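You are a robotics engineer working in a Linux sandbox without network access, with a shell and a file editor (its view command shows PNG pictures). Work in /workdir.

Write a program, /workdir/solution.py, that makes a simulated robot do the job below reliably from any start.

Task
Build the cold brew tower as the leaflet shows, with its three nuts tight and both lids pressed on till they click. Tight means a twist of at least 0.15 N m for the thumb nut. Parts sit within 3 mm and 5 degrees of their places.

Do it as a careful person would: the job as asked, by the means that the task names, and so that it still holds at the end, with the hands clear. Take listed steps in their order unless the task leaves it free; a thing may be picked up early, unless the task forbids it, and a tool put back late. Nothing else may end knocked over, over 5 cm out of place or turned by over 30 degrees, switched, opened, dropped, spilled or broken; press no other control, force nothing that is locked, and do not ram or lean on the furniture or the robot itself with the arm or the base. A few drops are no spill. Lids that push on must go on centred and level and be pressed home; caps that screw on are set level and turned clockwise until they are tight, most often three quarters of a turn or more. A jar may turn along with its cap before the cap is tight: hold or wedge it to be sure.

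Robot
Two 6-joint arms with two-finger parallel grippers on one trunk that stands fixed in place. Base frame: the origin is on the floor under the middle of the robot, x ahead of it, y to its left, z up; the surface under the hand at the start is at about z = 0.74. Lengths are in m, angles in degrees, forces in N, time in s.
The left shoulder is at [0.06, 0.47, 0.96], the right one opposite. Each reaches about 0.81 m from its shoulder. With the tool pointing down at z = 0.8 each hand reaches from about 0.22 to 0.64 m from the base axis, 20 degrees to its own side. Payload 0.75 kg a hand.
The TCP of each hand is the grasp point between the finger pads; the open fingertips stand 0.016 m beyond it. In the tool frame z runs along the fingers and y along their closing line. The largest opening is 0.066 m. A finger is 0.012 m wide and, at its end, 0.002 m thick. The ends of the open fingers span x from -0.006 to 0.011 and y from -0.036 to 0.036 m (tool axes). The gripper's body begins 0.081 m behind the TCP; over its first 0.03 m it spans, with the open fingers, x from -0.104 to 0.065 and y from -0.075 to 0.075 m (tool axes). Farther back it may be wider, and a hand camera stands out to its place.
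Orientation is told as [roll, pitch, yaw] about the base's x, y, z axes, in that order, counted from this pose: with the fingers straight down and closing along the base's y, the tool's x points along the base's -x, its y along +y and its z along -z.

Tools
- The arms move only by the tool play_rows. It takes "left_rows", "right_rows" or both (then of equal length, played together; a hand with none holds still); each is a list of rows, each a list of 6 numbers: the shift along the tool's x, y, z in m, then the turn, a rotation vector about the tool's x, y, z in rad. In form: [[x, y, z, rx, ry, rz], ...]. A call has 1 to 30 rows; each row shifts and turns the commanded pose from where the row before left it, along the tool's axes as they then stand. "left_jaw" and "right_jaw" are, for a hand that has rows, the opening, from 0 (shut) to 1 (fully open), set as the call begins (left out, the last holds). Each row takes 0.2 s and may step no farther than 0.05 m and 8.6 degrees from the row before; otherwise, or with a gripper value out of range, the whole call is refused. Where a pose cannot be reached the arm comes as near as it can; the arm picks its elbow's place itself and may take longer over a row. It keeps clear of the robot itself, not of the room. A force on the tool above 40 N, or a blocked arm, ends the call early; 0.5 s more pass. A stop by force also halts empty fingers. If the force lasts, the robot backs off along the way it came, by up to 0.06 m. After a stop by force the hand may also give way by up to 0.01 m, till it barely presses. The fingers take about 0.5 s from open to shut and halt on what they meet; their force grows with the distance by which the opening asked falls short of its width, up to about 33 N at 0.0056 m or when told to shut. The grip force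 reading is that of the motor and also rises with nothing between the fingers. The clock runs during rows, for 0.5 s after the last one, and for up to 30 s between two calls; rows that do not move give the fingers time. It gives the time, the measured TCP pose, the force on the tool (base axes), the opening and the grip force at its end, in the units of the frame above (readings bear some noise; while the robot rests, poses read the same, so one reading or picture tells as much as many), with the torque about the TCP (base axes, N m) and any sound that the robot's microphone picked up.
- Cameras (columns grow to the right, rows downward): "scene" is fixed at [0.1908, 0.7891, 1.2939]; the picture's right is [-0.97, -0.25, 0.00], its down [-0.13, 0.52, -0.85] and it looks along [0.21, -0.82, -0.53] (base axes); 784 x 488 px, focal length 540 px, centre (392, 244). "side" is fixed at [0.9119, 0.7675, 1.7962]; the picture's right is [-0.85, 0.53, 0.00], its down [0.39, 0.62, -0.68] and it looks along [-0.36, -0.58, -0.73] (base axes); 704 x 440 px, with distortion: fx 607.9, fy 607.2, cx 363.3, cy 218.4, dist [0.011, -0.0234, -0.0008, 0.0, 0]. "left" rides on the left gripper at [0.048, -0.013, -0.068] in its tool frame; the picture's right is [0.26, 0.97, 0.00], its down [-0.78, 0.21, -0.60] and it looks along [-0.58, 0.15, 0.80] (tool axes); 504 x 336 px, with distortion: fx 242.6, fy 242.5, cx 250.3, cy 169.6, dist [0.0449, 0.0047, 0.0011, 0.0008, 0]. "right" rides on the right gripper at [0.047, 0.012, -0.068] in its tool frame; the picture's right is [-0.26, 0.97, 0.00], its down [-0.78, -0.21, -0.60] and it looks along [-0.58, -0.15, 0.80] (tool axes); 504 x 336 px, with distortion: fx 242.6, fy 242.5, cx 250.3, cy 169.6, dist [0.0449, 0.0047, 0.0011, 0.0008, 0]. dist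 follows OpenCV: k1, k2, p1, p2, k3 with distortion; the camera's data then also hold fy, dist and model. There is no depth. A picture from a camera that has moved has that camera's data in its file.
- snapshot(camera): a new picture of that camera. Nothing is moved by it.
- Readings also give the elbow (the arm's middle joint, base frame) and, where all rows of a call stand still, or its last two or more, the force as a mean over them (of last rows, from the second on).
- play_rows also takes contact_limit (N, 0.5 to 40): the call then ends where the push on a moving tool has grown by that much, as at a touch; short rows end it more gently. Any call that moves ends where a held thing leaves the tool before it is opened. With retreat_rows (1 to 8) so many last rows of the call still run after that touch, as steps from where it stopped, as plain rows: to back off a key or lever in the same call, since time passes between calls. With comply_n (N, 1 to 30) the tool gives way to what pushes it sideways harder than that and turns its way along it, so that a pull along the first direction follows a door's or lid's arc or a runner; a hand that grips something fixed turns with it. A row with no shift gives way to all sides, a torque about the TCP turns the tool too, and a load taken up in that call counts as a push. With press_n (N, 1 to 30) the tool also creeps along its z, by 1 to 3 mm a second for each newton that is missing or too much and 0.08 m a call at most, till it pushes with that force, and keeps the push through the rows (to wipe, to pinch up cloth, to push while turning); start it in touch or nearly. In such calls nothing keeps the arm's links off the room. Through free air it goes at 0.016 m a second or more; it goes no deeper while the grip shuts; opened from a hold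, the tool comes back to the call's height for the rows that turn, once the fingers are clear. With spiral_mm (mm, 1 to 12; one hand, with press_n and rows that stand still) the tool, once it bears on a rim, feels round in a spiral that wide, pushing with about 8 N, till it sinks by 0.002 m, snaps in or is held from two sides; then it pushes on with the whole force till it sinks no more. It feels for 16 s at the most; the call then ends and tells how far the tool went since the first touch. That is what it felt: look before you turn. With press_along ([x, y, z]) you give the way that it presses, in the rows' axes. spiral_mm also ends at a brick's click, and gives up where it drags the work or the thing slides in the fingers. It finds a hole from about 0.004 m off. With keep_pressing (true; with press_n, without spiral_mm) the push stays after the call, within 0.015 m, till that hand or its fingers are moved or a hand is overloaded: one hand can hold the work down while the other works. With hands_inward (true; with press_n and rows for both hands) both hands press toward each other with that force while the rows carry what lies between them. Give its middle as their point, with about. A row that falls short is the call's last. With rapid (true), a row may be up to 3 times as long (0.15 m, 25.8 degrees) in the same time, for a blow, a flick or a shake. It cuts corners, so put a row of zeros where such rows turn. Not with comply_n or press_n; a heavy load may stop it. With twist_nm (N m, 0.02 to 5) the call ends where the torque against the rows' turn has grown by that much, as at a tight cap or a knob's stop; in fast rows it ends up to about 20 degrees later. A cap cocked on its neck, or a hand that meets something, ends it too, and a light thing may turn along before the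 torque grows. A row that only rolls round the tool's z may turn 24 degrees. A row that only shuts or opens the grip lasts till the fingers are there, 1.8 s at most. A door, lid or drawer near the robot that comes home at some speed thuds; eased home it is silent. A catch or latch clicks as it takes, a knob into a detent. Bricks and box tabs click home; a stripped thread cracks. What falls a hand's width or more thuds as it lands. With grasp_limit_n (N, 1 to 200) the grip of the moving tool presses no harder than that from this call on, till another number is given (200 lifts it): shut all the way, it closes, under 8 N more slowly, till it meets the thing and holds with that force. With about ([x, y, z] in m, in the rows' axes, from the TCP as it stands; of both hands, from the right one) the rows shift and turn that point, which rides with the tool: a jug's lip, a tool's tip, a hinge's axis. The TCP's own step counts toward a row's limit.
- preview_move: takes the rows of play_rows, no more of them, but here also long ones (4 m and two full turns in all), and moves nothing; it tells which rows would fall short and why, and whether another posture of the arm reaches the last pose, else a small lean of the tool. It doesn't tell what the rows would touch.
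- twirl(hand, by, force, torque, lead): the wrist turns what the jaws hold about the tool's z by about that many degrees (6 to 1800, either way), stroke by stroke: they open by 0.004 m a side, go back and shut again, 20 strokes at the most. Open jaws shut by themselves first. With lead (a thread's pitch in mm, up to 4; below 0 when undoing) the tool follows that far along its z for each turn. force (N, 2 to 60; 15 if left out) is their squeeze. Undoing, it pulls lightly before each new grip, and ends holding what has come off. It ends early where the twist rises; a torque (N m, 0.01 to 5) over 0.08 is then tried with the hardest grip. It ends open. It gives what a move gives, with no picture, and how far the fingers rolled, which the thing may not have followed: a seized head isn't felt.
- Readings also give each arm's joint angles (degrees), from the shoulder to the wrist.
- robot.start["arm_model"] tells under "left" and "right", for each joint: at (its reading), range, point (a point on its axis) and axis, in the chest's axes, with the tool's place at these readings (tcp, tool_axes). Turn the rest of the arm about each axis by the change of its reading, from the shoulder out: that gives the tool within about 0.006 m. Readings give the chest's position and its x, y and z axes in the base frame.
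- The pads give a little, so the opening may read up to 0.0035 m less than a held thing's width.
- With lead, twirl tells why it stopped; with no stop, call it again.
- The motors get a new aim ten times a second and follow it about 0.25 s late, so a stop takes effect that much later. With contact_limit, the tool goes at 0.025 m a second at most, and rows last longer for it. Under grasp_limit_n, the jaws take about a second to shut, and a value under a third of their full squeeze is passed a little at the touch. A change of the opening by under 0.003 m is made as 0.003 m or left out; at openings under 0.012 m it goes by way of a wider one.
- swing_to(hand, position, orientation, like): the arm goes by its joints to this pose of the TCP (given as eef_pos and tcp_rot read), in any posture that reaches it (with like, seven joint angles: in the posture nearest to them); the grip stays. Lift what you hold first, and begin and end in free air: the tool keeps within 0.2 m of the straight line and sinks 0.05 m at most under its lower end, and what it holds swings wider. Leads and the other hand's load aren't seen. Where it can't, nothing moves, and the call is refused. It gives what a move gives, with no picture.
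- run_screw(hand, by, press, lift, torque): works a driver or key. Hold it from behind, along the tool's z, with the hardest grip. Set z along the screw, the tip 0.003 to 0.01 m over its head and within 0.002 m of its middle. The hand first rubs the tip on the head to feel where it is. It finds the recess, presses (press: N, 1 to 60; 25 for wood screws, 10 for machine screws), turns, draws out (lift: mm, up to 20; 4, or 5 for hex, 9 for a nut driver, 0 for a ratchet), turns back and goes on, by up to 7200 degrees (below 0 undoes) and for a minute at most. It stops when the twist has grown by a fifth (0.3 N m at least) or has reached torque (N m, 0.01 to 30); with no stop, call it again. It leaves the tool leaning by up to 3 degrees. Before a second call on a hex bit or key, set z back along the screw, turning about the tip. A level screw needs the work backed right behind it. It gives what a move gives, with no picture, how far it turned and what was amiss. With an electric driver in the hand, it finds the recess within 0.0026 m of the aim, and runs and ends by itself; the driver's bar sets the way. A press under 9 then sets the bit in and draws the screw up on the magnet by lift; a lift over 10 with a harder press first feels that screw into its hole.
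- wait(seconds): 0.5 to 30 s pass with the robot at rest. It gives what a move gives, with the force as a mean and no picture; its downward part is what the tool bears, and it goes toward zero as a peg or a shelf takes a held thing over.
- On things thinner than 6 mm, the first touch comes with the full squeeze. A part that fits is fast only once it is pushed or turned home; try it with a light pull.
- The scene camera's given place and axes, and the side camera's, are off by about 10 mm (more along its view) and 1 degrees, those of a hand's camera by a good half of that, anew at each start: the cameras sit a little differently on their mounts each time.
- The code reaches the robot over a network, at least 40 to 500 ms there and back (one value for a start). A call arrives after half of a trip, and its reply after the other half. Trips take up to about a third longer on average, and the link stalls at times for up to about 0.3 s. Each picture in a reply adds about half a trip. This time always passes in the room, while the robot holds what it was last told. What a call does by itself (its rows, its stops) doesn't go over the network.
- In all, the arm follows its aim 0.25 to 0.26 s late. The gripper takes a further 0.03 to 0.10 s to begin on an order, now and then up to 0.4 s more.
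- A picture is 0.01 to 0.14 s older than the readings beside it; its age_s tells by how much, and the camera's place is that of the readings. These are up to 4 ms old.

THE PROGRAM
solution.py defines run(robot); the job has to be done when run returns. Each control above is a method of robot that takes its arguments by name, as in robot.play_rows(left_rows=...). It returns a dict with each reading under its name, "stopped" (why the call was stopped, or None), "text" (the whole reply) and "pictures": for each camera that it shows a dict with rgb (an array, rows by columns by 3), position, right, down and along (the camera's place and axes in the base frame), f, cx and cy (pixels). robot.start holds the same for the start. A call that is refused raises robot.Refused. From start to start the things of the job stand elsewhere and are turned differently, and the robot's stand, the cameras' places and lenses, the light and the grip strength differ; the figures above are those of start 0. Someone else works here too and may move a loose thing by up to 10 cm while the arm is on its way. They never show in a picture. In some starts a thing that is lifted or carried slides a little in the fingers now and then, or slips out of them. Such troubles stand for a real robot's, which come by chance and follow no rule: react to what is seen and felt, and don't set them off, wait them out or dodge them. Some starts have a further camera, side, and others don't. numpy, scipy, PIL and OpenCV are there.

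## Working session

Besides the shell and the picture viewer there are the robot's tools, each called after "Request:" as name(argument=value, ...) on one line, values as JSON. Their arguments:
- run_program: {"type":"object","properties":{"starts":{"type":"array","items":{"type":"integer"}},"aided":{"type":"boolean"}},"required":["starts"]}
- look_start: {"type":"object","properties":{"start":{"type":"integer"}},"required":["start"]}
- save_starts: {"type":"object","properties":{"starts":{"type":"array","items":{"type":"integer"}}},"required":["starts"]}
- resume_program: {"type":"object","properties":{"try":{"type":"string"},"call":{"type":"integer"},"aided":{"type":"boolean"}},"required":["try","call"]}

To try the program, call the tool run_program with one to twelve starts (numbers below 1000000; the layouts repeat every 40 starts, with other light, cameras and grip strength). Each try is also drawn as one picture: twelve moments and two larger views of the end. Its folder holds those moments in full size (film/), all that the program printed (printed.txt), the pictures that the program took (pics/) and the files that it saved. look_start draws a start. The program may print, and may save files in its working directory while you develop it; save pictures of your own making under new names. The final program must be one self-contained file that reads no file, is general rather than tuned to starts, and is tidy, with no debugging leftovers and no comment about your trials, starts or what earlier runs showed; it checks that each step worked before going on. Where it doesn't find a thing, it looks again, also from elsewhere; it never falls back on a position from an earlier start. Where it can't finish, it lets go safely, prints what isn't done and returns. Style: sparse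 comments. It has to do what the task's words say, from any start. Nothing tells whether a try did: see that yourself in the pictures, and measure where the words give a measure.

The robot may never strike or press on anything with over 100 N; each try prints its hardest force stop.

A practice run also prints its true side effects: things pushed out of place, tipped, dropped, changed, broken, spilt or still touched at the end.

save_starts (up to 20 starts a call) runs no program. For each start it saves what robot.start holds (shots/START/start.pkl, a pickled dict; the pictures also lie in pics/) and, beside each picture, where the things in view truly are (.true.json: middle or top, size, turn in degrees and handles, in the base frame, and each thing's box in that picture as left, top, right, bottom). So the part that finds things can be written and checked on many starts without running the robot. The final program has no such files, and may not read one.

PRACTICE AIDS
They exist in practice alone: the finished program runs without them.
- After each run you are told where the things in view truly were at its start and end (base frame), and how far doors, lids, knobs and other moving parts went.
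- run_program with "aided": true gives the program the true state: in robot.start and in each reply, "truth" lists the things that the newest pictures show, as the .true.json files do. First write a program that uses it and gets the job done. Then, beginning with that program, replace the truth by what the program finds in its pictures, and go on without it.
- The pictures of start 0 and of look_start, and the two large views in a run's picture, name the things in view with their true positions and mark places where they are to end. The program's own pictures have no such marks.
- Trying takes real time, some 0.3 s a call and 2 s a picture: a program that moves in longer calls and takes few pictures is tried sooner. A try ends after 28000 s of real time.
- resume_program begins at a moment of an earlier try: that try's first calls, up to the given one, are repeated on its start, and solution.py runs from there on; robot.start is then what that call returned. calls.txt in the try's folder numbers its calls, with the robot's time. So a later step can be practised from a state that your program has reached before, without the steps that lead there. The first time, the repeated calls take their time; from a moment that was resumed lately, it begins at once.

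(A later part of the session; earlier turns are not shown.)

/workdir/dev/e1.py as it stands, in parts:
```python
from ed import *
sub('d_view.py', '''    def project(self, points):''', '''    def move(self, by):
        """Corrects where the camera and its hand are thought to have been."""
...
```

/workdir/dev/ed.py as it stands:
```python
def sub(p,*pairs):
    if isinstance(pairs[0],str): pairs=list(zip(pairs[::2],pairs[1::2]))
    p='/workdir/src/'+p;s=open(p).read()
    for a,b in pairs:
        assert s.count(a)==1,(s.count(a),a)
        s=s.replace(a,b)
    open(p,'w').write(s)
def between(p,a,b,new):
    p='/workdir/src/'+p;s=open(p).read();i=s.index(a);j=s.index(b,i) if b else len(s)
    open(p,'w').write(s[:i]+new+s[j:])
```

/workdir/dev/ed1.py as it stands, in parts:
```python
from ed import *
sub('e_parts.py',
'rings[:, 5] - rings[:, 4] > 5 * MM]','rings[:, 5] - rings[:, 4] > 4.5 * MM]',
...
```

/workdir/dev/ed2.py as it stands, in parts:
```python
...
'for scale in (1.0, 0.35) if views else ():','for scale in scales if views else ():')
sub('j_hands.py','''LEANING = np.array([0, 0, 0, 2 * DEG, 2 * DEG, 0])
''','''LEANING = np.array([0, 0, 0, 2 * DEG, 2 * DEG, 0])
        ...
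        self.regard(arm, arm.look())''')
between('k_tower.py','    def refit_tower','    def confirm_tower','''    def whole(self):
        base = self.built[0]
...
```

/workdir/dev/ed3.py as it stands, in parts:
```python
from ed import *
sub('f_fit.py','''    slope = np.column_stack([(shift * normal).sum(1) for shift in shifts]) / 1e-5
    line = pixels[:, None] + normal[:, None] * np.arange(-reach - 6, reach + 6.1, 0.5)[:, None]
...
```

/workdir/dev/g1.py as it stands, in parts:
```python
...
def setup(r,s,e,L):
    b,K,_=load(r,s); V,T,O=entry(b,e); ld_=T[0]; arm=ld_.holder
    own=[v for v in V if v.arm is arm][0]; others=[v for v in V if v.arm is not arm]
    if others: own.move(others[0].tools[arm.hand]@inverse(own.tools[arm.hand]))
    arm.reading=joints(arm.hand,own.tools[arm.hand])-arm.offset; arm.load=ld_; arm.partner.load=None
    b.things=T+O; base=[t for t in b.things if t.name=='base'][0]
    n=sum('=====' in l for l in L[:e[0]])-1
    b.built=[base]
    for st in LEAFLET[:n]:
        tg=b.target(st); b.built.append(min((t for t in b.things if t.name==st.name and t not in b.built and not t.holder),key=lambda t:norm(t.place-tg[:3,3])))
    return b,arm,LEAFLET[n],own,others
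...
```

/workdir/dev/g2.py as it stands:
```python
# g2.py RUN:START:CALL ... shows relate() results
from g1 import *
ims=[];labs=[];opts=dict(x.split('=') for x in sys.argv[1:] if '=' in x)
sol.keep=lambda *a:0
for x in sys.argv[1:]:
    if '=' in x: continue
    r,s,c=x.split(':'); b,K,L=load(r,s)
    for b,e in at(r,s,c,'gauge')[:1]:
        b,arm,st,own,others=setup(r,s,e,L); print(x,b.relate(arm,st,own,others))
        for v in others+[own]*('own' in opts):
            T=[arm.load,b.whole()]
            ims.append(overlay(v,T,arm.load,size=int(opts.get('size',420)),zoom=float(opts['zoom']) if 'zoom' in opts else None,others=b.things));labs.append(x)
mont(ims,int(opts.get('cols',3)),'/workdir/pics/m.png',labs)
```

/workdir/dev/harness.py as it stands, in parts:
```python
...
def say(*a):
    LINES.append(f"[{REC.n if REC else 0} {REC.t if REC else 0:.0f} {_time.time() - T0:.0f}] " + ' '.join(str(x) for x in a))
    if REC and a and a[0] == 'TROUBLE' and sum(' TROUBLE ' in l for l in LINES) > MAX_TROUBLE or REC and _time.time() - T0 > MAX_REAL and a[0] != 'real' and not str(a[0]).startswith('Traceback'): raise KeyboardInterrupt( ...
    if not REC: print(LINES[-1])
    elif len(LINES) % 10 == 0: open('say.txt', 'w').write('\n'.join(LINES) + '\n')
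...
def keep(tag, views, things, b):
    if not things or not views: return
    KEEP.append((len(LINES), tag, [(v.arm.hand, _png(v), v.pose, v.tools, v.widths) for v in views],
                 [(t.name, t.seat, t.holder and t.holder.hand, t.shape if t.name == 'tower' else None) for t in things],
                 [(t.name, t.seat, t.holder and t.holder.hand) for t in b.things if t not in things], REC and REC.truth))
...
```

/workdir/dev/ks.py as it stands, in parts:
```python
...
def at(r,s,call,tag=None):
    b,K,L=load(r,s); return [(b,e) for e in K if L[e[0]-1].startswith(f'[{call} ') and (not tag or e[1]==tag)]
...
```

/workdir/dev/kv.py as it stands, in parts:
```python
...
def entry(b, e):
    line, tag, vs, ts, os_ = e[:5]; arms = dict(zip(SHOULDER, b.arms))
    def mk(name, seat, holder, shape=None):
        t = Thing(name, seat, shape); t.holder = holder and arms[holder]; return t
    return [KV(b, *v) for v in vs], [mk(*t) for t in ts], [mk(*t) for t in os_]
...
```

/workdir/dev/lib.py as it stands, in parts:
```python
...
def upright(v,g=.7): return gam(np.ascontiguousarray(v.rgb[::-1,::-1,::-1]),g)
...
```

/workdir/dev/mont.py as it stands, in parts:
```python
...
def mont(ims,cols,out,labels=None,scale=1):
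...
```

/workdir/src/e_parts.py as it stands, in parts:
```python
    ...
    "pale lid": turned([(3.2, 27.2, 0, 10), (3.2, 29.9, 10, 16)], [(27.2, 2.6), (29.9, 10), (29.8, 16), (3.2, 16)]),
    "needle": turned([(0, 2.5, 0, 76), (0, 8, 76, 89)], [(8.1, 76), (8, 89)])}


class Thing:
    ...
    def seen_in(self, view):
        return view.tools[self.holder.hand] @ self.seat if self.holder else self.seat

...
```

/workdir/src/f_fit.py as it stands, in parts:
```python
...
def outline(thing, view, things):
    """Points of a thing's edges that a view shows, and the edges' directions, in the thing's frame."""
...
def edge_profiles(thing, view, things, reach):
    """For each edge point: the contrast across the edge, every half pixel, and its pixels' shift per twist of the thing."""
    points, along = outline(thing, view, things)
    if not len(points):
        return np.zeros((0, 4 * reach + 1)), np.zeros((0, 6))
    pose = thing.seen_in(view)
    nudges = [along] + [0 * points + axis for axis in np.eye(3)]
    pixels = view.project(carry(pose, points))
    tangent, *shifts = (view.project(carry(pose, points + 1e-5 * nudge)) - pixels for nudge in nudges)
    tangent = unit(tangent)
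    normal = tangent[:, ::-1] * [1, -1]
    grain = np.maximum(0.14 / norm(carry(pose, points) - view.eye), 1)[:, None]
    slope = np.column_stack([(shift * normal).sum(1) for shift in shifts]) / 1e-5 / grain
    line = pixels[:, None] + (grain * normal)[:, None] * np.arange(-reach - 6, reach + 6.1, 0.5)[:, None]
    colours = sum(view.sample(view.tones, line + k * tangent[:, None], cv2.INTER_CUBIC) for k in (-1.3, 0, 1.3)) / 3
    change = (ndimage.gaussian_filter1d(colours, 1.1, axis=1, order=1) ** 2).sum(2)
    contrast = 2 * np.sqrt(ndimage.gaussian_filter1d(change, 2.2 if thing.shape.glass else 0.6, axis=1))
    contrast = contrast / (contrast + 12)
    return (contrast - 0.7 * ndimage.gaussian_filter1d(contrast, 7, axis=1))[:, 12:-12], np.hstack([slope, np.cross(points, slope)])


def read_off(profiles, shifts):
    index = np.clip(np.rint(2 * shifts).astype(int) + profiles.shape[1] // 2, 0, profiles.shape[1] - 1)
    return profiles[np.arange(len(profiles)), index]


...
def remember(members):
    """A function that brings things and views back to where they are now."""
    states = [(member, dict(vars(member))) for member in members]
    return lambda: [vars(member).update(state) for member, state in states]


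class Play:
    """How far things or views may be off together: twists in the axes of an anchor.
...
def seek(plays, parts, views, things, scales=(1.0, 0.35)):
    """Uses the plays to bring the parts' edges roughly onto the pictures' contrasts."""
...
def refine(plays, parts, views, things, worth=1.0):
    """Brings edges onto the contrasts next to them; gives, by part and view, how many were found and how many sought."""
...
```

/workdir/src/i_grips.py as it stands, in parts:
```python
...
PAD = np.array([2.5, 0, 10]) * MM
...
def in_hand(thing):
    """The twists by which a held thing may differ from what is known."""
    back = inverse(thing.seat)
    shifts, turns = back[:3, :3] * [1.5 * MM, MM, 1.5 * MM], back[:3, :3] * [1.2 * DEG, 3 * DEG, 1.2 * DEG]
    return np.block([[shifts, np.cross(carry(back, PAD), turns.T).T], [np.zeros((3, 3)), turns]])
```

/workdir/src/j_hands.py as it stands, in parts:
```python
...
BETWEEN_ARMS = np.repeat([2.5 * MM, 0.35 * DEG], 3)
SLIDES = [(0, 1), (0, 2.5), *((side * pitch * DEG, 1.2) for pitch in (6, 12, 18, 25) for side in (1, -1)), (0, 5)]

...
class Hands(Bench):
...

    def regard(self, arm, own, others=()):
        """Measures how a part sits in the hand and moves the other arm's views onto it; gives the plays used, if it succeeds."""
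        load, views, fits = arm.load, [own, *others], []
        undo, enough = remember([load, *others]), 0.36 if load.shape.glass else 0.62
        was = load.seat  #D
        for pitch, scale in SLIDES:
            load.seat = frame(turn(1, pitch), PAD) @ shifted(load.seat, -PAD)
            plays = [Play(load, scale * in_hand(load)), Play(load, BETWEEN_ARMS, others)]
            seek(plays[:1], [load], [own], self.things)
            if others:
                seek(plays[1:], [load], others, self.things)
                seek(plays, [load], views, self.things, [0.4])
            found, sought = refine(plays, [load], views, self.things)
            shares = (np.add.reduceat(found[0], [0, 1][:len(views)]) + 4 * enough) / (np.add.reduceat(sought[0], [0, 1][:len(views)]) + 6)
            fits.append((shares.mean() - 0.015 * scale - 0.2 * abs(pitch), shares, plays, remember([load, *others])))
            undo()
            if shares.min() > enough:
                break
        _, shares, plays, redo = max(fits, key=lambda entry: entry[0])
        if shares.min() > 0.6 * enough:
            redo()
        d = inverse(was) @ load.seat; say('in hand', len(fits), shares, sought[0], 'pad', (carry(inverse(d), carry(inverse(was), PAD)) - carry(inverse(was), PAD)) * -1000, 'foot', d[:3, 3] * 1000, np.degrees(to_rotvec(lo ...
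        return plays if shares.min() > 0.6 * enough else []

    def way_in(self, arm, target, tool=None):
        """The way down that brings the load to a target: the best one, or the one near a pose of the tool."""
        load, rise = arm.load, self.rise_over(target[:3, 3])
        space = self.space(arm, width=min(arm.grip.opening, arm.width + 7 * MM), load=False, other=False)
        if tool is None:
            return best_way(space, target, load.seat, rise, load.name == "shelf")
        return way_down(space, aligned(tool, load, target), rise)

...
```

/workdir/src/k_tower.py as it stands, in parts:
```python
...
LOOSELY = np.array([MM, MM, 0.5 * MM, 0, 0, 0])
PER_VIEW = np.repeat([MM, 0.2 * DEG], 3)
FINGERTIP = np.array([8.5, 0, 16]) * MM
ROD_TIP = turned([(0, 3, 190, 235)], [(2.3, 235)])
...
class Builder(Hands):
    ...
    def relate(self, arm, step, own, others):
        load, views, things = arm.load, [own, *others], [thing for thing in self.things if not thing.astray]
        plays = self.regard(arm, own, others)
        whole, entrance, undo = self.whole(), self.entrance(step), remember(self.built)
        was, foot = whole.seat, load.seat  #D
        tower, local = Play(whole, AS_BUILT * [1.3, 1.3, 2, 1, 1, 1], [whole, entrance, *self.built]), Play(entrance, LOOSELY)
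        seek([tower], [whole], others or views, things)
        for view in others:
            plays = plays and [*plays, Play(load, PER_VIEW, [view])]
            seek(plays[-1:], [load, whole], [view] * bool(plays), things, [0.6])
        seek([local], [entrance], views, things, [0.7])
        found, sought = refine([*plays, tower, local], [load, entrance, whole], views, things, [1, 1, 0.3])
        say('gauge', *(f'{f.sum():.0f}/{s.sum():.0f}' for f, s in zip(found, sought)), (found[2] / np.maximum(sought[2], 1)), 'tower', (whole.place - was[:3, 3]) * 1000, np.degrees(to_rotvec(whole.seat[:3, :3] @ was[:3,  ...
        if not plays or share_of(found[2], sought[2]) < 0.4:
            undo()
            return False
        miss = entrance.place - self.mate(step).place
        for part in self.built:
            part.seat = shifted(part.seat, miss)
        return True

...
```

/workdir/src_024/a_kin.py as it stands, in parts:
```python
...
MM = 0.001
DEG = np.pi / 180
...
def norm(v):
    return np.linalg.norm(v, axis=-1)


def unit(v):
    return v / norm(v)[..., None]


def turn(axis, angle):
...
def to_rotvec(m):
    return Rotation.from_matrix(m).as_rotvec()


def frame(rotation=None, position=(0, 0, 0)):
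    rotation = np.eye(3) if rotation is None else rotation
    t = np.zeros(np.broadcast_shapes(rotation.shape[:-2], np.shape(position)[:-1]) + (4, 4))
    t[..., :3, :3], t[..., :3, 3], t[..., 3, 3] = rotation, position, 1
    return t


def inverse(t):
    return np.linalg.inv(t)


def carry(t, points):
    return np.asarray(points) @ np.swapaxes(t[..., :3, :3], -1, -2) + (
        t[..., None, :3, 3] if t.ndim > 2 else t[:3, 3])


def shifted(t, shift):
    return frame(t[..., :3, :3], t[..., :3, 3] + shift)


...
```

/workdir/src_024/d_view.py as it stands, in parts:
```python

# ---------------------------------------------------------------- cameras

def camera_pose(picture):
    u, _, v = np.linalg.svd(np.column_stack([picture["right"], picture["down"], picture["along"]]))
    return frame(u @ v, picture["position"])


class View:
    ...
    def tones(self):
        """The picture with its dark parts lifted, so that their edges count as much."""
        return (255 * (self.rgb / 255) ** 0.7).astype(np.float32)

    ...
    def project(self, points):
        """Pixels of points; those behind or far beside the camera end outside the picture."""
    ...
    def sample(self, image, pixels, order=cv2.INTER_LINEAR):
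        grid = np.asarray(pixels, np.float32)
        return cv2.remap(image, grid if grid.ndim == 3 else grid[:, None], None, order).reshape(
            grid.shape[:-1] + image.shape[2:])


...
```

```bash
cd /workdir/dev; export OMP_NUM_THREADS=1; sed -i 's/own.move(others\[0\].tools/own.move(others[-1].tools/' g1.py; (python3 g1.py 53,54,56,57,58,59,62 all > /tmp/g1a.txt &  python3 g1.py 55,60,61 all > /tmp/g1b.txt; wait); cat /tmp/g1a.txt /tmp/g1b.txt > /tmp/g1.txt; python3 - <<'E'
import re,numpy as np,collections
R=collections.defaultdict(list)
for l in open('/tmp/g1.txt'):
    m=re.match(r'(\d+) \[(\d+) (.*?) (\d) \[(\w+), (\w+)\].*tilt (\S+) (\S+) (\S+) rep \[(.*?)\] (\S+)',l)
    rep=np.array(m[10].split(),float); ok=m[5]==m[6]=='True'
    R[m[3],m[4]].append((np.hypot(*rep[:2]),abs(rep[2]),float(m[11])))
    tt=float(m[7]) if m[7]!='None' and m[3]!='nut' else float(m[9])
    if not ok or abs(tt-float(m[9]))>1.8 or (m[4]=='2' and np.hypot(*rep[:2])>1): print(m[1],m[2],m[3],m[4],m[5],m[6],'tilt',m[7],m[8],m[9],'rep',rep)
for k,v in sorted(R.items()): v=np.array(v); print(k,len(v),np.percentile(v[:,0],[50,80,95]).round(2),np.percentile(v[:,1],[50,80,95]).round(2),v[:,2].mean().round(1))
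E
```

```text
54 230 coaster 2 True True tilt 0 0.4 1.9 rep [-0.89  0.11  0.45]
54 297 beaker 2 True True tilt 0 0.6 0.6 rep [-0.65 -1.79 -0.39]
54 469 sleeve 2 True True tilt 2 1.3 1.5 rep [ 0.09 -5.7  -0.48]
54 482 sleeve 2 True True tilt 2 1.6 1.9 rep [-0.12 -7.31 -1.24]
56 380 beaker 2 True True tilt 1 2.0 1.1 rep [2.26 3.73 0.86]
56 830 shelf 2 True True tilt 1 1.9 0.2 rep [ 0.71 -1.49 -6.47]
56 844 shelf 2 True True tilt 2 2.4 1.6 rep [-1.96 -5.98 -4.07]
56 858 shelf 2 True True tilt 1 2.3 1.3 rep [ 1.78  2.86 -1.96]
56 890 shelf 2 True True tilt 7 4.8 6.7 rep [-0.64 -6.76 -1.81]
57 174 coaster 2 True True tilt 2 1.2 2.8 rep [-0.45  1.48  0.12]
58 209 coaster 2 True True tilt 1 1.4 0.6 rep [-1.16  0.3   1.03]
58 270 coaster 2 True True tilt 1 1.7 1.2 rep [-1.29 -0.17  0.35]
58 294 coaster 2 True True tilt 0 0.6 0.5 rep [ 3.04 -1.21 -1.82]
58 304 coaster 2 True True tilt 0 1.8 1.1 rep [ 1.45  0.37 -0.91]
58 344 coaster 2 True True tilt 1 1.5 0.8 rep [-3.74  0.7   0.56]
58 367 coaster 2 True True tilt 0 0.8 1.0 rep [-2.21  0.15  0.79]
58 453 beaker 2 True True tilt 1 0.8 1.9 rep [-1.09 -1.95  0.23]
58 581 sleeve 2 True True tilt 38 5.4 38.2 rep [1.74 5.4  7.82]
58 588 sleeve 2 True False tilt 42 1.4 8.3 rep [ 1.69 -0.66  0.16]
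58 595 sleeve 2 True True tilt 44 4.9 5.9 rep [-2.77  1.48 -1.26]
59 210 coaster 2 True True tilt 0 1.6 2.7 rep [-0.7   0.97  0.01]
62 349 brown lid 2 True True tilt None 0.9 5.7 rep [-2.11 -1.63  0.1 ]
55 257 beaker 2 True True tilt 1 1.1 2.2 rep [-0.58  0.93 -0.57]
55 306 brown lid 2 True True tilt None 1.3 0.8 rep [-4.46  1.6   0.86]
55 893 sleeve 2 True True tilt 0 7.1 9.0 rep [ 0.49 -0.72  0.03]
55 907 sleeve 2 True True tilt 6 1.9 2.2 rep [0.02 0.07 0.17]
55 927 sleeve 1 True True tilt 0 2.2 3.0 rep [-0.65  1.1  -0.57]
55 1016 sleeve 2 True True tilt 8 0.6 0.5 rep [-0.02  0.09 -2.42]
55 1030 sleeve 2 True True tilt 6 0.3 0.5 rep [ 0.01 -0.02  0.23]
55 1044 sleeve 2 True True tilt 4 0.3 0.3 rep [ 0.02 -0.01 -0.08]
55 1051 sleeve 1 True True tilt 4 1.7 1.6 rep [ 0.23 -0.49  0.39]
55 1237 nut 2 True True tilt 0 0.6 0.6 rep [ 0.03 -1.3  -0.05]
55 1507 nut 2 True True tilt 0 0.5 0.6 rep [ 1.3  -0.66  0.47]
60 209 coaster 2 True True tilt 0 1.5 0.6 rep [-0.23  2.52 -1.17]
60 811 cup 2 True True tilt 0 0.4 0.3 rep [1.02 1.06 0.2 ]
60 1430 nut 2 True True tilt 0 3.7 8.1 rep [1.14 0.22 0.59]
60 1436 nut 2 True True tilt 0 5.3 5.7 rep [-2.23 -1.35 -0.32]
60 1908 pale lid 2 True True tilt None 1.6 0.3 rep [-1.03  1.08  0.27]
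61 904 sleeve 2 True True tilt 5 1.9 2.0 rep [ 0.03 -0.01  0.02]
61 913 sleeve 1 True True tilt 4 1.5 1.7 rep [-2.25  2.08 -0.91]
61 919 sleeve 2 True True tilt 4 0.7 0.4 rep [-5.29  5.53 -0.06]
61 940 sleeve 1 True True tilt 0 1.0 2.2 rep [ 0.32 -0.24  0.02]
61 1081 nut 2 True True tilt 0 1.4 1.6 rep [ 0.41 -1.48  0.12]
('beaker', '2') 22 [0.41 0.94 2.22] [0.14 0.39 0.85] 1.7
('brown lid', '1') 11 [0.83 2.63 2.92] [0.63 1.44 3.5 ] 1.2
('brown lid', '2') 12 [0.24 0.5  3.6 ] [0.08 0.12 0.51] 1.4
('coaster', '2') 48 [0.17 0.85 2.42] [0.04 0.4  1.  ] 1.5
('cup', '1') 6 [1.16 1.33 3.34] [0.18 0.37 0.38] 0.9
('cup', '2') 6 [0.17 0.31 1.18] [0.02 0.11 0.18] 1.5
('filter', '1') 4 [1.15 2.55 3.33] [0.27 1.09 1.91] 0.8
('filter', '2') 4 [0.15 0.29 0.39] [0.02 0.04 0.06] 1.0
('needle', '1') 1 [0.83 0.83 0.83] [0.01 0.01 0.01] 0.6
('needle', '2') 1 [0.29 0.29 0.29] [0.07 0.07 0.07] 1.1
('nut', '2') 31 [0.33 0.94 1.5 ] [0.06 0.32 0.55] 1.9
('pale lid', '1') 1 [1.56 1.56 1.56] [0.26 0.26 0.26] 0.8
('pale lid', '2') 1 [1.49 1.49 1.49] [0.27 0.27 0.27] 1.2
('shelf', '1') 13 [0.66 1.61 4.66] [0.38 0.98 1.43] 0.6
('shelf', '2') 47 [0.13 0.27 2.85] [0.14 0.81 2.79] 1.5
('sleeve', '1') 43 [0.6  1.28 2.99] [0.42 1.02 2.01] 0.4
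('sleeve', '2') 65 [0.09 0.23 5.17] [0.08 1.02 2.54] 0.8
('tank', '1') 1 [0.04 0.04 0.04] [0.01 0.01 0.01] 1.2
('tank', '2') 2 [0.08 0.08 0.09] [0.02 0.03 0.04] 2.0
```

```bash
cd /workdir/dev; export OMP_NUM_THREADS=1; python3 g2.py 24:55:1016 24:54:469 24:61:919 24:56:844 zoom=220 size=330 cols=4 | cut -c1-220
```

```text
[0 0 0] in hand 2 [0.73 0.67] [ 77.  92. 104.] pad [ 1.01  2.37 -3.28] foot [ 1.01  1.37 -3.21] [-0.19 -0.7  -0.16] 66.0 arms [1.04 2.23 1.96]
[0 0 1] gauge 187/272 75/85 355/445 [0.   0.77 0.83] tower [-0.42  1.79  1.28] [-0.03 -0.   -0.04] local [0.03 0.04 0.  ] foot [ 0.13 -0.46 -0.05]
24:55:1016 True
[0 0 1] in hand 1 [0.8  0.94] [91. 81. 87.] pad [-1.38 -0.33  0.66] foot [-1.47 -0.12  0.65] [ 0.01 -0.09  0.17] 66.1 arms [-1.52 -0.25  0.64]
[0 0 1] gauge 238/260 73/87 99/136 [0.53 0.76 0.76] tower [-0.15  2.25  1.13] [-0.03 -0.01  1.68] local [0.01 0.09 0.04] foot [-0.21 -0.14 -0.01]
24:54:469 True
[0 0 1] in hand 1 [0.9  0.63] [88. 80. 95.] pad [-0.48 -0.5   0.12] foot [-0.51 -1.34  0.11] [-0.15 -0.54  0.16] 66.0 arms [-0.48 -1.1  -1.  ]
[0 0 1] gauge 201/266 66/81 333/429 [0.   0.76 0.79] tower [ 0.26 -0.61 -0.2 ] [-0.    0.01  0.08] local [ 0.04 -0.04  0.1 ] foot [0.05 0.13 0.  ]
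24:61:919 True
[0 0 3] in hand 11 [0.91 0.57] [ 89. 167.  88.] pad [2.54 0.91 1.98] foot [2.74 0.54 0.2 ] [ 1.75 -0.16 -1.78] 65.9 arms [-6.71 -0.24 -3.19]
[0 0 4] gauge 268/384 61/83 78/103 [1.   0.2  0.78] tower [-3.17  1.94  3.26] [-0.04 -0.03  0.03] local [-0.12  0.04  0.28] foot [ 0.77 -0.25 -0.22]
24:56:844 True
```

View /workdir/pics/m.png

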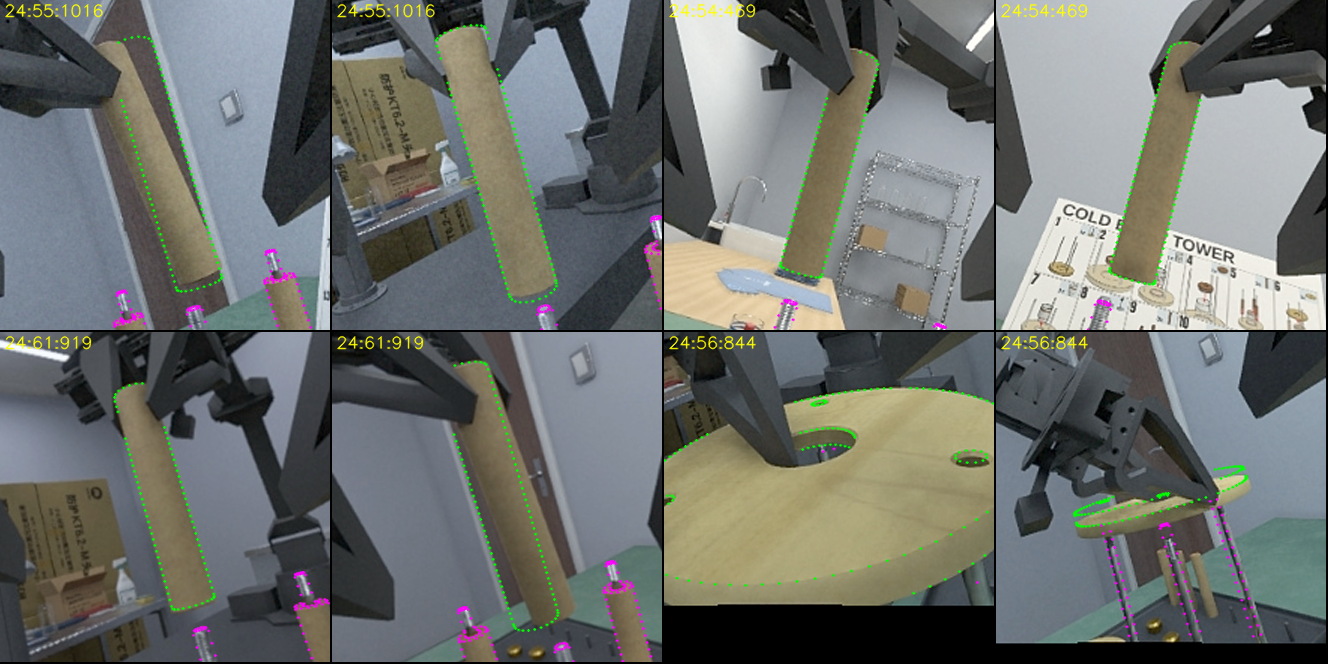

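```bash
cd /workdir/dev; export OMP_NUM_THREADS=1; tail -qn1 ../runs/024_start*/say.txt; cat > ed4.py <<'E'
from ed import *
sub('j_hands.py','SLIDES = [(0, 1), (0, 2.5), *((side * pitch * DEG, 1.2) for pitch in (6, 12, 18, 25) for side in (1, -1)), (0, 5)]',
'''PER_VIEW = np.repeat([1.2 * MM, 0.2 * DEG], 3)
SLIDES = [(0, 1), (0, 2.5), (12 * DEG, 1.5), (-12 * DEG, 1.5), (26 * DEG, 1.5), (-26 * DEG, 1.5), (0, 5)]''')
sub('k_tower.py','PER_VIEW = np.repeat([MM, 0.2 * DEG], 3)\n','')
between('j_hands.py','    def regard(','    def way_in','''    def regard(self, arm, own, others=()):
        """Measures how a part sits in the hand and moves the other arm's views onto it; gives the plays used, if it succeeds."""
        load, views, fits = arm.load, [own, *others], []
        undo, usual = remember([load, *others]), 0.5 if load.shape.glass else 0.85
        was = load.seat  #D
        for pitch, scale in SLIDES:
            load.seat = frame(turn(1, pitch), PAD) @ shifted(load.seat, -PAD)
            plays = [Play(load, scale * in_hand(load)), Play(load, BETWEEN_ARMS, others)]
            seek(plays[:1], [load], [own], self.things)
            if others:
                seek([Play(load, in_hand(load) * [0, 0, 0, 0.7, 1.6, 0.7]), plays[1]], [load], others, self.things)
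                seek(plays[:1], [load], [own], self.things, [0.3 / scale])
            for view in others:
                plays.append(Play(load, PER_VIEW, [view]))
                seek(plays[-1:], [load], [view], self.things, [0.8])
            found, sought = refine(plays, [load], views, self.things)
            marks = (found[0] / usual + 5) / (sought[0] + 5)
            cost = 0.004 * sum(norm(play.used) ** 2 for play in plays) + 0.02 * scale + 0.15 * abs(pitch)
            fits.append((marks.mean() - cost, marks.min(), plays, remember([load, *others])))
            undo()
            if marks.min() > 0.85:
                break
        _, worst, plays, redo = max(fits, key=lambda entry: entry[0])
        if worst > 0.55:
            redo()
        d = inverse(was) @ load.seat; say('in hand', len(fits), np.array([f[0] for f in fits]), round(worst, 2), sought[0], 'pad', (carry(inverse(d), carry(inverse(was), PAD)) - carry(inverse(was), PAD)) * -1000, 'foot', d[:3, 3] * 1000, np.degrees(to_rotvec(load.seat[:3, :3] @ was[:3, :3].T)), round(arm.width * 1000, 1), 'arms', plays[1].used[:3] * 2.5); others or keep('hand', views, [load], self)  #D
        return plays if worst > 0.55 else []

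''')
sub('k_tower.py','''        for view in others:
            plays = plays and [*plays, Play(load, PER_VIEW, [view])]
            seek(plays[-1:], [load, whole], [view] * bool(plays), things, [0.6])
''','''        for play in plays[2:]:
            seek([play], [load, whole], play.members, things, [0.6])
''')
E
python3 ed4.py; cat > g4.sh <<'E'
(python3 g1.py 53,54,56,57,58,59,62 ${1:-all} > /tmp/g1a.txt &  python3 g1.py 55,60,61 ${1:-all} > /tmp/g1b.txt; wait); cat /tmp/g1a.txt /tmp/g1b.txt > /tmp/g1.txt; python3 - <<'F'
import re,numpy as np,collections
R=collections.defaultdict(list)
for l in open('/tmp/g1.txt'):
    m=re.match(r'(\d+) \[(\d+) (.*?) (\d) \[(\w+), (\w+)\].*tilt (\S+) (\S+) (\S+) rep \[(.*?)\] (\S+)',l)
    rep=np.array(m[10].split(),float); ok=m[5]==m[6]=='True'
    if ok: R[m[3],m[4]].append((np.hypot(*rep[:2]),abs(rep[2]),float(m[11])))
    tt=float(m[7]) if m[7]!='None' and m[3]!='nut' else float(m[9])
    if not ok or abs(tt-float(m[9]))>1.8 or (m[4]=='2' and np.hypot(*rep[:2])>1.5): print(m[1],m[2],m[3],m[4],m[5][0],m[6][0],'tilt',m[7],m[8],m[9],'rep',rep.round(1))
for k,v in sorted(R.items()):
    v=np.array(v)
    if k[1]=='2': print(k,len(v),np.percentile(v[:,0],[50,80,95]).round(2),np.percentile(v[:,1],[50,80,95]).round(2),v[:,2].mean().round(1))
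F
E
sh g4.sh
```

```text
[1059 1975 2008] real 2008 cpu 207
[691 1247 1324] real 1324 cpu 153
[1575 3622 4952] real 4952 cpu 311
[1072 1992 2029] real 2029 cpu 243
[686 1361 1156] real 1156 cpu 157
[1062 1990 1914] real 1913 cpu 265
[767 1626 1696] real 1696 cpu 201
[1999 4322 7854] real 7854 cpu 375
[1388 3096 4253] real 4253 cpu 301
[919 1956 1781] real 1781 cpu 240
54 469 sleeve 2 T T tilt 2 1.3 1.5 rep [ 0.1 -5.7 -0.5]
54 482 sleeve 2 T T tilt 2 1.6 1.8 rep [-0.1 -7.5 -0.7]
54 627 sleeve 1 T T tilt 0 1.0 2.6 rep [ 0.5 -0.1  0.7]
56 830 shelf 2 T T tilt 1 1.9 0.4 rep [ 2.1  5.5 -1.4]
56 844 shelf 2 F F tilt 2 2.4 2.4 rep [ 0.2 -2.2 -0. ]
56 858 shelf 2 T T tilt 1 2.3 1.2 rep [1.4 3.1 1.5]
58 319 coaster 2 T T tilt 1 1.1 1.0 rep [-2.1  1.3  0.1]
58 344 coaster 2 T T tilt 1 1.5 1.2 rep [ 2.6 -0.5 -0.2]
58 581 sleeve 2 T F tilt 38 5.4 38.1 rep [ -2.2 -61.5   4. ]
58 588 sleeve 2 T T tilt 42 1.4 1.7 rep [ 0.9  1.8 -1.1]
58 595 sleeve 2 T T tilt 44 4.9 3.6 rep [0.4 1.4 0. ]
59 717 shelf 2 F F tilt 8 7.7 7.7 rep [-0.2  2.3  1.8]
62 349 brown lid 2 T F tilt None 0.9 1.2 rep [-2.   0.3  1.2]
55 927 sleeve 1 T T tilt 0 2.2 3.2 rep [-1.6  2.6 -1. ]
55 1016 sleeve 2 T T tilt 8 0.6 0.5 rep [-0.   0.   0.6]
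55 1044 sleeve 2 T T tilt 4 0.3 0.5 rep [0. 0. 0.]
55 1051 sleeve 1 T T tilt 4 1.7 1.0 rep [ 0.5 -0.7 -0. ]
55 1237 nut 2 T T tilt 0 0.6 1.6 rep [ 0.  -1.6 -0.2]
55 1446 nut 2 T T tilt 0 1.8 1.8 rep [-1.8  0.8 -1.3]
60 1203 nut 2 T T tilt 0 1.0 3.2 rep [ 0.5 -2.2 -0.6]
60 1623 nut 2 F T tilt 0 1.5 1.5 rep [-0.8  1.  -0.5]
61 913 sleeve 1 T T tilt 4 1.5 0.3 rep [-1.4  1.2 -0.7]
61 940 sleeve 1 T T tilt 0 1.0 1.9 rep [ 0.7 -0.6  0.1]
61 1073 nut 2 T T tilt 0 0.5 7.0 rep [ 2.1 -1.3 -0.2]
('beaker', '2') 22 [0.35 0.63 1.06] [0.12 0.26 0.53] 3.6
('brown lid', '2') 11 [0.14 0.35 0.76] [0.06 0.14 0.23] 2.4
('coaster', '2') 48 [0.19 0.59 1.35] [0.04 0.21 0.95] 2.8
('cup', '2') 6 [0.1  0.29 1.09] [0.02 0.02 0.15] 1.8
('filter', '2') 4 [0.13 0.2  0.22] [0.01 0.03 0.04] 1.2
('needle', '2') 1 [0.09 0.09 0.09] [0.06 0.06 0.06] 1.2
('nut', '2') 30 [0.4  1.19 2.1 ] [0.11 0.22 0.93] 2.6
('pale lid', '2') 1 [0.54 0.54 0.54] [0.06 0.06 0.06] 3.1
('shelf', '2') 45 [0.12 0.36 1.27] [0.09 0.94 2.52] 1.3
('sleeve', '2') 64 [0.09 0.19 1.44] [0.06 0.46 2.51] 1.0
('tank', '2') 2 [0.08 0.1  0.11] [0.04 0.05 0.05] 2.2
```

```bash
cd /workdir/dev; export OMP_NUM_THREADS=1; python3 g2.py 24:55:1016 24:61:1073 24:60:1203 24:58:588 24:55:1044 24:59:717 size=300 cols=4 | cut -c1-260; python3 g1.py 54 sleeve v | grep -A2 -E "469|482" | cut -c1-200
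```

```text
[0 0 1] in hand 7 [0.75 0.77 0.82 0.72 0.63 0.64 0.74] 0.78 [ 77.  92. 100.] pad [0.9  1.72 0.39] foot [1.19 1.05 0.45] [-1.1  -0.53 -0.69] 66.0 arms [0.92 1.78 1.88]
[0 0 1] gauge 212/276 72/85 350/443 [0.   0.78 0.8 ] tower [-0.27  1.79  2.14] [-0.01  0.   -0.07] local [ 0.07  0.03 -0.  ] foot [-0.01 -0.32 -0.03]
24:55:1016 True
[0 0 2] in hand 7 [0.7  0.77 0.72 0.76 0.58 0.71 0.66] 0.8 [100.  65.  59.] pad [-1.37 -1.92 -2.03] foot [-2.28 -3.01 -1.86] [ 0.58 -7.12 -0.17] 66.0 arms [-0.31 -1.42 -1.33]
[0 0 3] gauge 153/223 40/54 414/541 [0.5 0.8 0.8] tower [ 0.91  0.18 -1.42] [0.   0.01 0.07] local [ 0.12 -0.1   0.44] foot [0.14 0.23 0.2 ]
24:61:1073 True
[0 0 4] in hand 7 [0.65 0.69 0.64 0.73 0.5  0.54 0.62] 0.68 [72. 34. 48.] pad [-1.93 -0.08 -2.36] foot [-1.63 -0.27 -2.44] [-0.9  -1.74 -0.19] 66.0 arms [-1.82  0.12 -2.9 ]
[0 0 4] gauge 101/157 3/4 297/461 [0.5  0.63 0.72] tower [-1.87  1.19 -2.54] [-0.01 -0.01 -0.08] local [0.2  0.03 0.  ] foot [-0.14  0.07  0.34]
24:60:1203 True
[0 0 5] in hand 7 [0.72 0.57 0.68 0.53 0.55 0.4  0.62] 0.6 [70. 78. 74.] pad [ 0.45 -0.05 -1.32] foot [ 1.28  0.9  -1.24] [-0.84 -0.45  0.16] 66.0 arms [ 0.28  0.4  -2.  ]
[0 0 5] gauge 117/212 38/46 133/217 [0.71 0.6  0.56] tower [-1.91  2.3  -1.34] [-0.05 -0.   -1.54] local [ 0.12  0.14 -0.22] foot [-1.08 -0.05  0.04]
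24:58:588 True
[0 0 6] in hand 1 [1.01] 0.89 [ 66.  89. 103.] pad [0.79 1.32 0.68] foot [1.13 0.73 0.71] [-0.32 -0.42  0.05] 66.0 arms [0.76 0.48 0.89]
[0 0 6] gauge 224/257 69/79 334/436 [0.   0.79 0.73] tower [0.12 1.38 0.57] [-0.01 -0.   -0.12] local [ 0.01 -0.06  0.03] foot [-0.01 -0.15 -0.01]
24:55:1044 True
[0 0 7] in hand 7 [0.66 0.65 0.61 0.62 0.26 0.42 0.63] 0.4 [121. 169. 187.] pad [ 0. -0. -0.] foot [0. 0. 0.] [0. 0. 0.] 66.0 arms [0.41 0.43 0.87]
[0 0 8] gauge 258/486 94/137 119/193 [0.7  0.51 0.8 ] tower [ 0.11 -0.06 -1.14] [-0.   -0.01 -0.09] local [-0.05 -0.02 -0.09] foot [0. 0. 0.]
24:59:717 False
54 [469 sleeve 2 [True, True] old [-2.2   4.31  2.28] new [-2.2   0.47  1.76] tilt 2 1.3 1.5 rep [-0.    0.03  0.  ] 0.7
      in hand 1 [1.04] 0.97 [91. 81. 87.] pad [-1.33 -0.38 0.69] foot [-1.47 -0.09 0.68] [ 0.4 -0.1 0.55] 66.1 arms [-1.56 -0.51 0.51]
      gauge 237/260 71/87 98/137 [0.63 0.72 0.74] tower [-0.2 2.23 1.15] [-0.03 -0.01 1.75] local [0.04 0.08 0.05] foot [-0.2 -0.15 -0.06]
54 [482 sleeve 2 [True, True] old [-1.51  6.59  2.16] new [-1.72  1.35  1.18] tilt 2 1.6 1.8 rep [-0.    0.    0.53] 0.7
      in hand 1 [1.08] 1.1 [91. 89. 83.] pad [-2.1 -0.14 0.81] foot [-2.26 -0.3 0.83] [-0.37 0.14 -0.23] 66.1 arms [-1.93 -0.6 0.86]
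      gauge 251/260 74/87 98/137 [0.47 0.67 0.79] tower [-0.18 2.86 1.74] [-0.04 -0.01 2.11] local [0. 0.11 0.22] foot [-0.29 -0.17 -0.01]
```

View /workdir/pics/m.png

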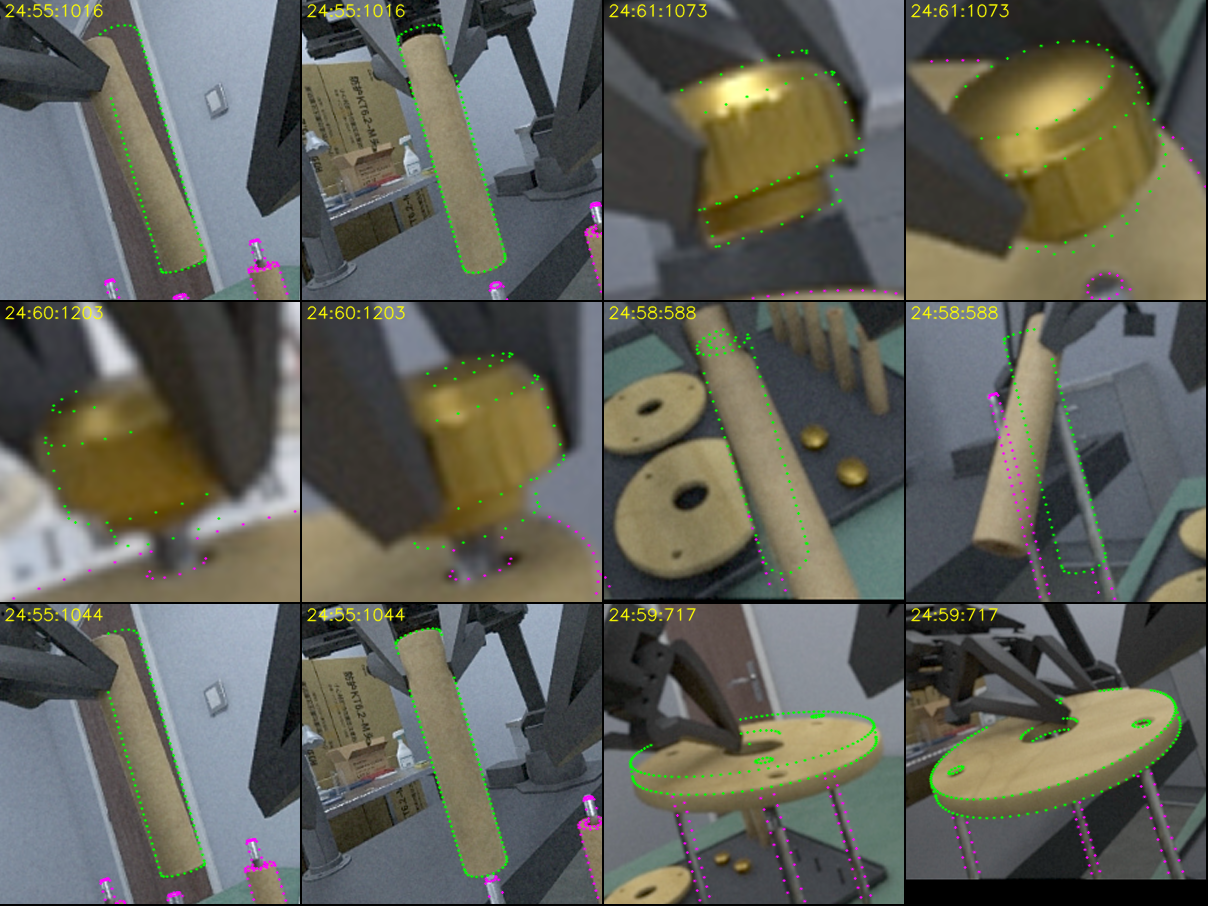

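```bash
cd /workdir/dev; export OMP_NUM_THREADS=1; cat > y3.py <<'E'
from ks import *
import collections
for s in range(53,63):
    b,K,L=load('24',str(s)); R=collections.defaultdict(list)
    for e in K:
        if e[1] not in('gauge','inspect','check'): continue
        V,T,O=entry(b,e); t=T[0]
        if t.shape.glass or t.name in('filter','needle','base'): continue
        for v in V:
            P,A=outline(t,v,T+O)
            if len(P)<10: continue
            pose=t.seen_in(v); px=v.project(carry(pose,P)); tg=unit(v.project(carry(pose,P+1e-5*A))-px); n=tg[:,::-1]*[1,-1]
            c=v.sample(v.rgb.astype(np.float32),px[:,None]+n[:,None]*np.arange(-2.5,2.6,.5)[:,None])/v.arm.white
            y=ndimage.gaussian_filter1d(np.log((c[...,1]+.01)/(c[...,2]+.01)),1.1,axis=1).max(1)
            R[t.name].append(np.percentile(y,[15,50]))
    print(s,' | '.join(f'{k} {np.percentile(v,20,axis=0).round(2)}' for k,v in R.items()))
b,e=at('24','55','1044','gauge')[0];V,T,O=entry(b,e);v=V[0]
c=cv2.GaussianBlur(v.rgb.astype(np.float32),(0,0),1)/v.arm.white;y=np.log((c[...,1]+.01)/(c[...,2]+.01))
ims=[upright(v),cv2.applyColorMap(np.uint8(np.clip((y[::-1,::-1]+.1)*400,0,255)),cv2.COLORMAP_JET)]
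for r in (('24','61','1073'),('24','60','1915')):
    b,e=at(*r,'gauge')[0];V,T,O=entry(b,e);v=V[-2]
    c=cv2.GaussianBlur(v.rgb.astype(np.float32),(0,0),1)/v.arm.white;y=np.log((c[...,1]+.01)/(c[...,2]+.01))
    ims+=[upright(v),cv2.applyColorMap(np.uint8(np.clip((y[::-1,::-1]+.1)*400,0,255)),cv2.COLORMAP_JET)]
mont(ims,2,'/workdir/pics/m.png',['']*6)
E
python3 y3.py
```

```text
53 coaster [0.28 0.33] | brown lid [0.07 0.27] | sleeve [0.14 0.31] | shelf [0.33 0.43]
54 coaster [0.3  0.38] | brown lid [0.14 0.37] | sleeve [0.06 0.34] | shelf [0.26 0.48]
55 coaster [0.19 0.32] | brown lid [0.15 0.31] | sleeve [0.14 0.33] | shelf [0.32 0.41] | nut [0.3  0.79]
56 coaster [0.29 0.37] | brown lid [0.11 0.29] | sleeve [0.26 0.35] | shelf [-0.08  0.11]
57 coaster [0.26 0.33]
58 coaster [0.29 0.35] | brown lid [0.1  0.28] | sleeve [-0.08  0.05]
59 coaster [0.25 0.32] | brown lid [0.14 0.36] | sleeve [0.12 0.33] | shelf [0.02 0.42]
60 coaster [0.25 0.33] | brown lid [0.08 0.27] | sleeve [0.25 0.3 ] | shelf [0.27 0.41] | nut [0.26 0.82] | pale lid [0.05 0.28]
61 coaster [0.3  0.37] | brown lid [0.11 0.35] | sleeve [0.23 0.34] | shelf [0.33 0.41] | nut [0.2  0.79]
62 coaster [0.31 0.36] | brown lid [0.1  0.32] | sleeve [-0.08  0.06]
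```

View /workdir/pics/m.png

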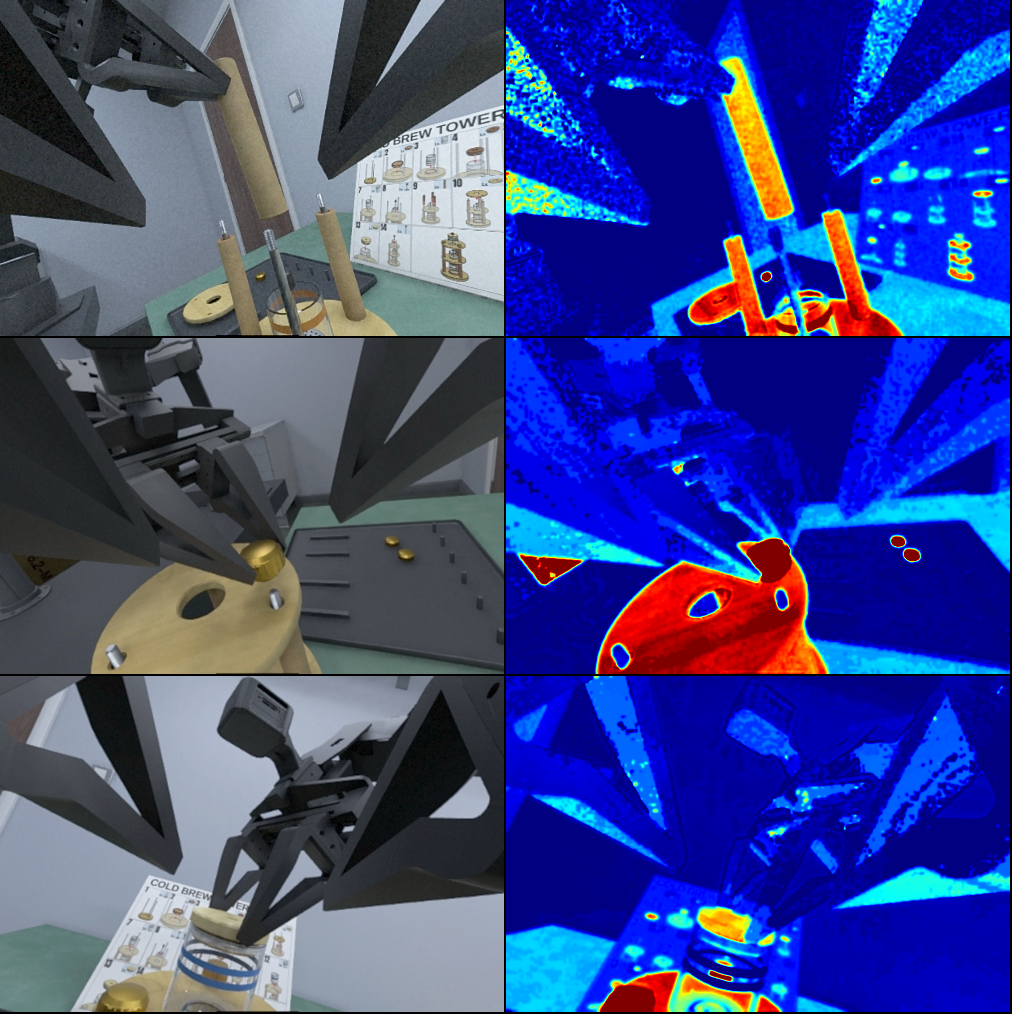

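```bash
cd /workdir/dev; export OMP_NUM_THREADS=1; cat > ed5.py <<'E'
from ed import *
sub('e_parts.py','''(8, 89)])}
''','''(8, 89)])}
YELLOW = {"shelf": 0.45, "sleeve": 0.34, "nut": 0.85, "coaster": 0.33}
''')
sub('f_fit.py','''    contrast = contrast / (contrast + 12)
    return (contrast - 0.7 * ndimage.gaussian_filter1d(contrast, 7, axis=1))[:, 12:-12], np.hstack([slope, np.cross(points, slope)])
''','''    contrast = contrast / (contrast + 12)
    contrast = contrast - 0.7 * ndimage.gaussian_filter1d(contrast, 7, axis=1)
    if thing.name in YELLOW:
        logs = np.log(np.maximum(colours, 0) + 5) / GAMMA - np.log(view.arm.white)
        yellow = ndimage.maximum_filter1d(ndimage.gaussian_filter1d(logs[..., 1] - logs[..., 2], 1.1, axis=1), 11, axis=1)
        contrast = contrast * np.clip((yellow / YELLOW[thing.name] - 0.35) / 0.3, 0.1, 1)
    return contrast[:, 12:-12], np.hstack([slope, np.cross(points, slope)])
''')
sub('d_view.py','(self.rgb / 255) ** 0.7)','(self.rgb / 255) ** GAMMA)','''# ---------------------------------------------------------------- cameras

''','''# ---------------------------------------------------------------- cameras

GAMMA = 0.7


''')
E
python3 ed5.py; sh g4.sh sleeve,shelf,nut,coaster
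```

```text
54 627 sleeve 1 T T tilt 0 1.0 2.9 rep [ 0.8 -0.3 -0.1]
56 844 shelf 2 F F tilt 2 2.4 2.4 rep [-2.1  0.9  0.6]
56 890 shelf 2 T T tilt 7 4.8 6.6 rep [2.7 4.5 0.2]
58 270 coaster 2 T T tilt 1 1.7 1.2 rep [ 2.1 -1.2  0.2]
58 294 coaster 2 T T tilt 0 0.6 0.6 rep [-1.5  1.4  0. ]
58 581 sleeve 2 T F tilt 38 5.4 38.1 rep [ -5.5 -68.9   1.9]
58 588 sleeve 2 F F tilt 42 1.4 1.4 rep [2.9 4.6 1.5]
58 595 sleeve 2 F T tilt 44 4.9 4.9 rep [  0.1  61.5 -12.6]
59 717 shelf 2 F F tilt 8 7.7 7.7 rep [ 3.9 -2.3 -1.6]
55 927 sleeve 1 T T tilt 0 2.2 2.0 rep [-1.4  2.3 -0.1]
55 1051 sleeve 1 T T tilt 4 1.7 0.9 rep [-0.1  0.3 -0.5]
55 1446 nut 2 T T tilt 0 1.8 1.6 rep [-4.4  1.3  0.3]
55 1465 nut 2 T T tilt 0 0.7 2.3 rep [-4.4  1.4  0.5]
55 1486 nut 2 T T tilt 0 0.7 1.5 rep [1.9 4.7 0.6]
55 1500 nut 2 T T tilt 0 0.8 1.6 rep [-0.1  4.8  0.4]
55 1507 nut 2 F T tilt 0 0.5 0.5 rep [-2.  -0.8 -1.8]
55 1540 nut 2 T T tilt 0 0.5 1.0 rep [-0.7 -1.6 -0.2]
60 209 coaster 2 T T tilt 0 1.5 0.6 rep [0.9 3.3 0.4]
60 1193 nut 2 T T tilt 0 0.2 0.3 rep [ 5.   1.6 -0.2]
60 1203 nut 2 T F tilt 0 1.0 2.1 rep [ 2.4 -5.6 -1. ]
60 1420 nut 2 F T tilt 0 0.0 0.0 rep [ 2.  -0.7  1.1]
61 940 sleeve 1 T T tilt 0 1.0 2.2 rep [-2.1  1.9 -0.6]
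61 1227 nut 2 T F tilt 0 0.8 1.1 rep [ 3.1 -2.7 -1.4]
61 1283 nut 2 T T tilt 0 1.0 1.9 rep [ 2.9 -5.3  1.4]
('coaster', '2') 48 [0.17 0.78 1.82] [0.06 0.21 0.85] 3.0
('nut', '2') 27 [0.57 3.98 5.2 ] [0.13 0.45 1.27] 2.7
('shelf', '2') 45 [0.12 0.25 0.6 ] [0.08 0.46 2.52] 1.3
('sleeve', '2') 62 [0.1  0.17 0.3 ] [0.05 0.51 1.31] 1.0
```

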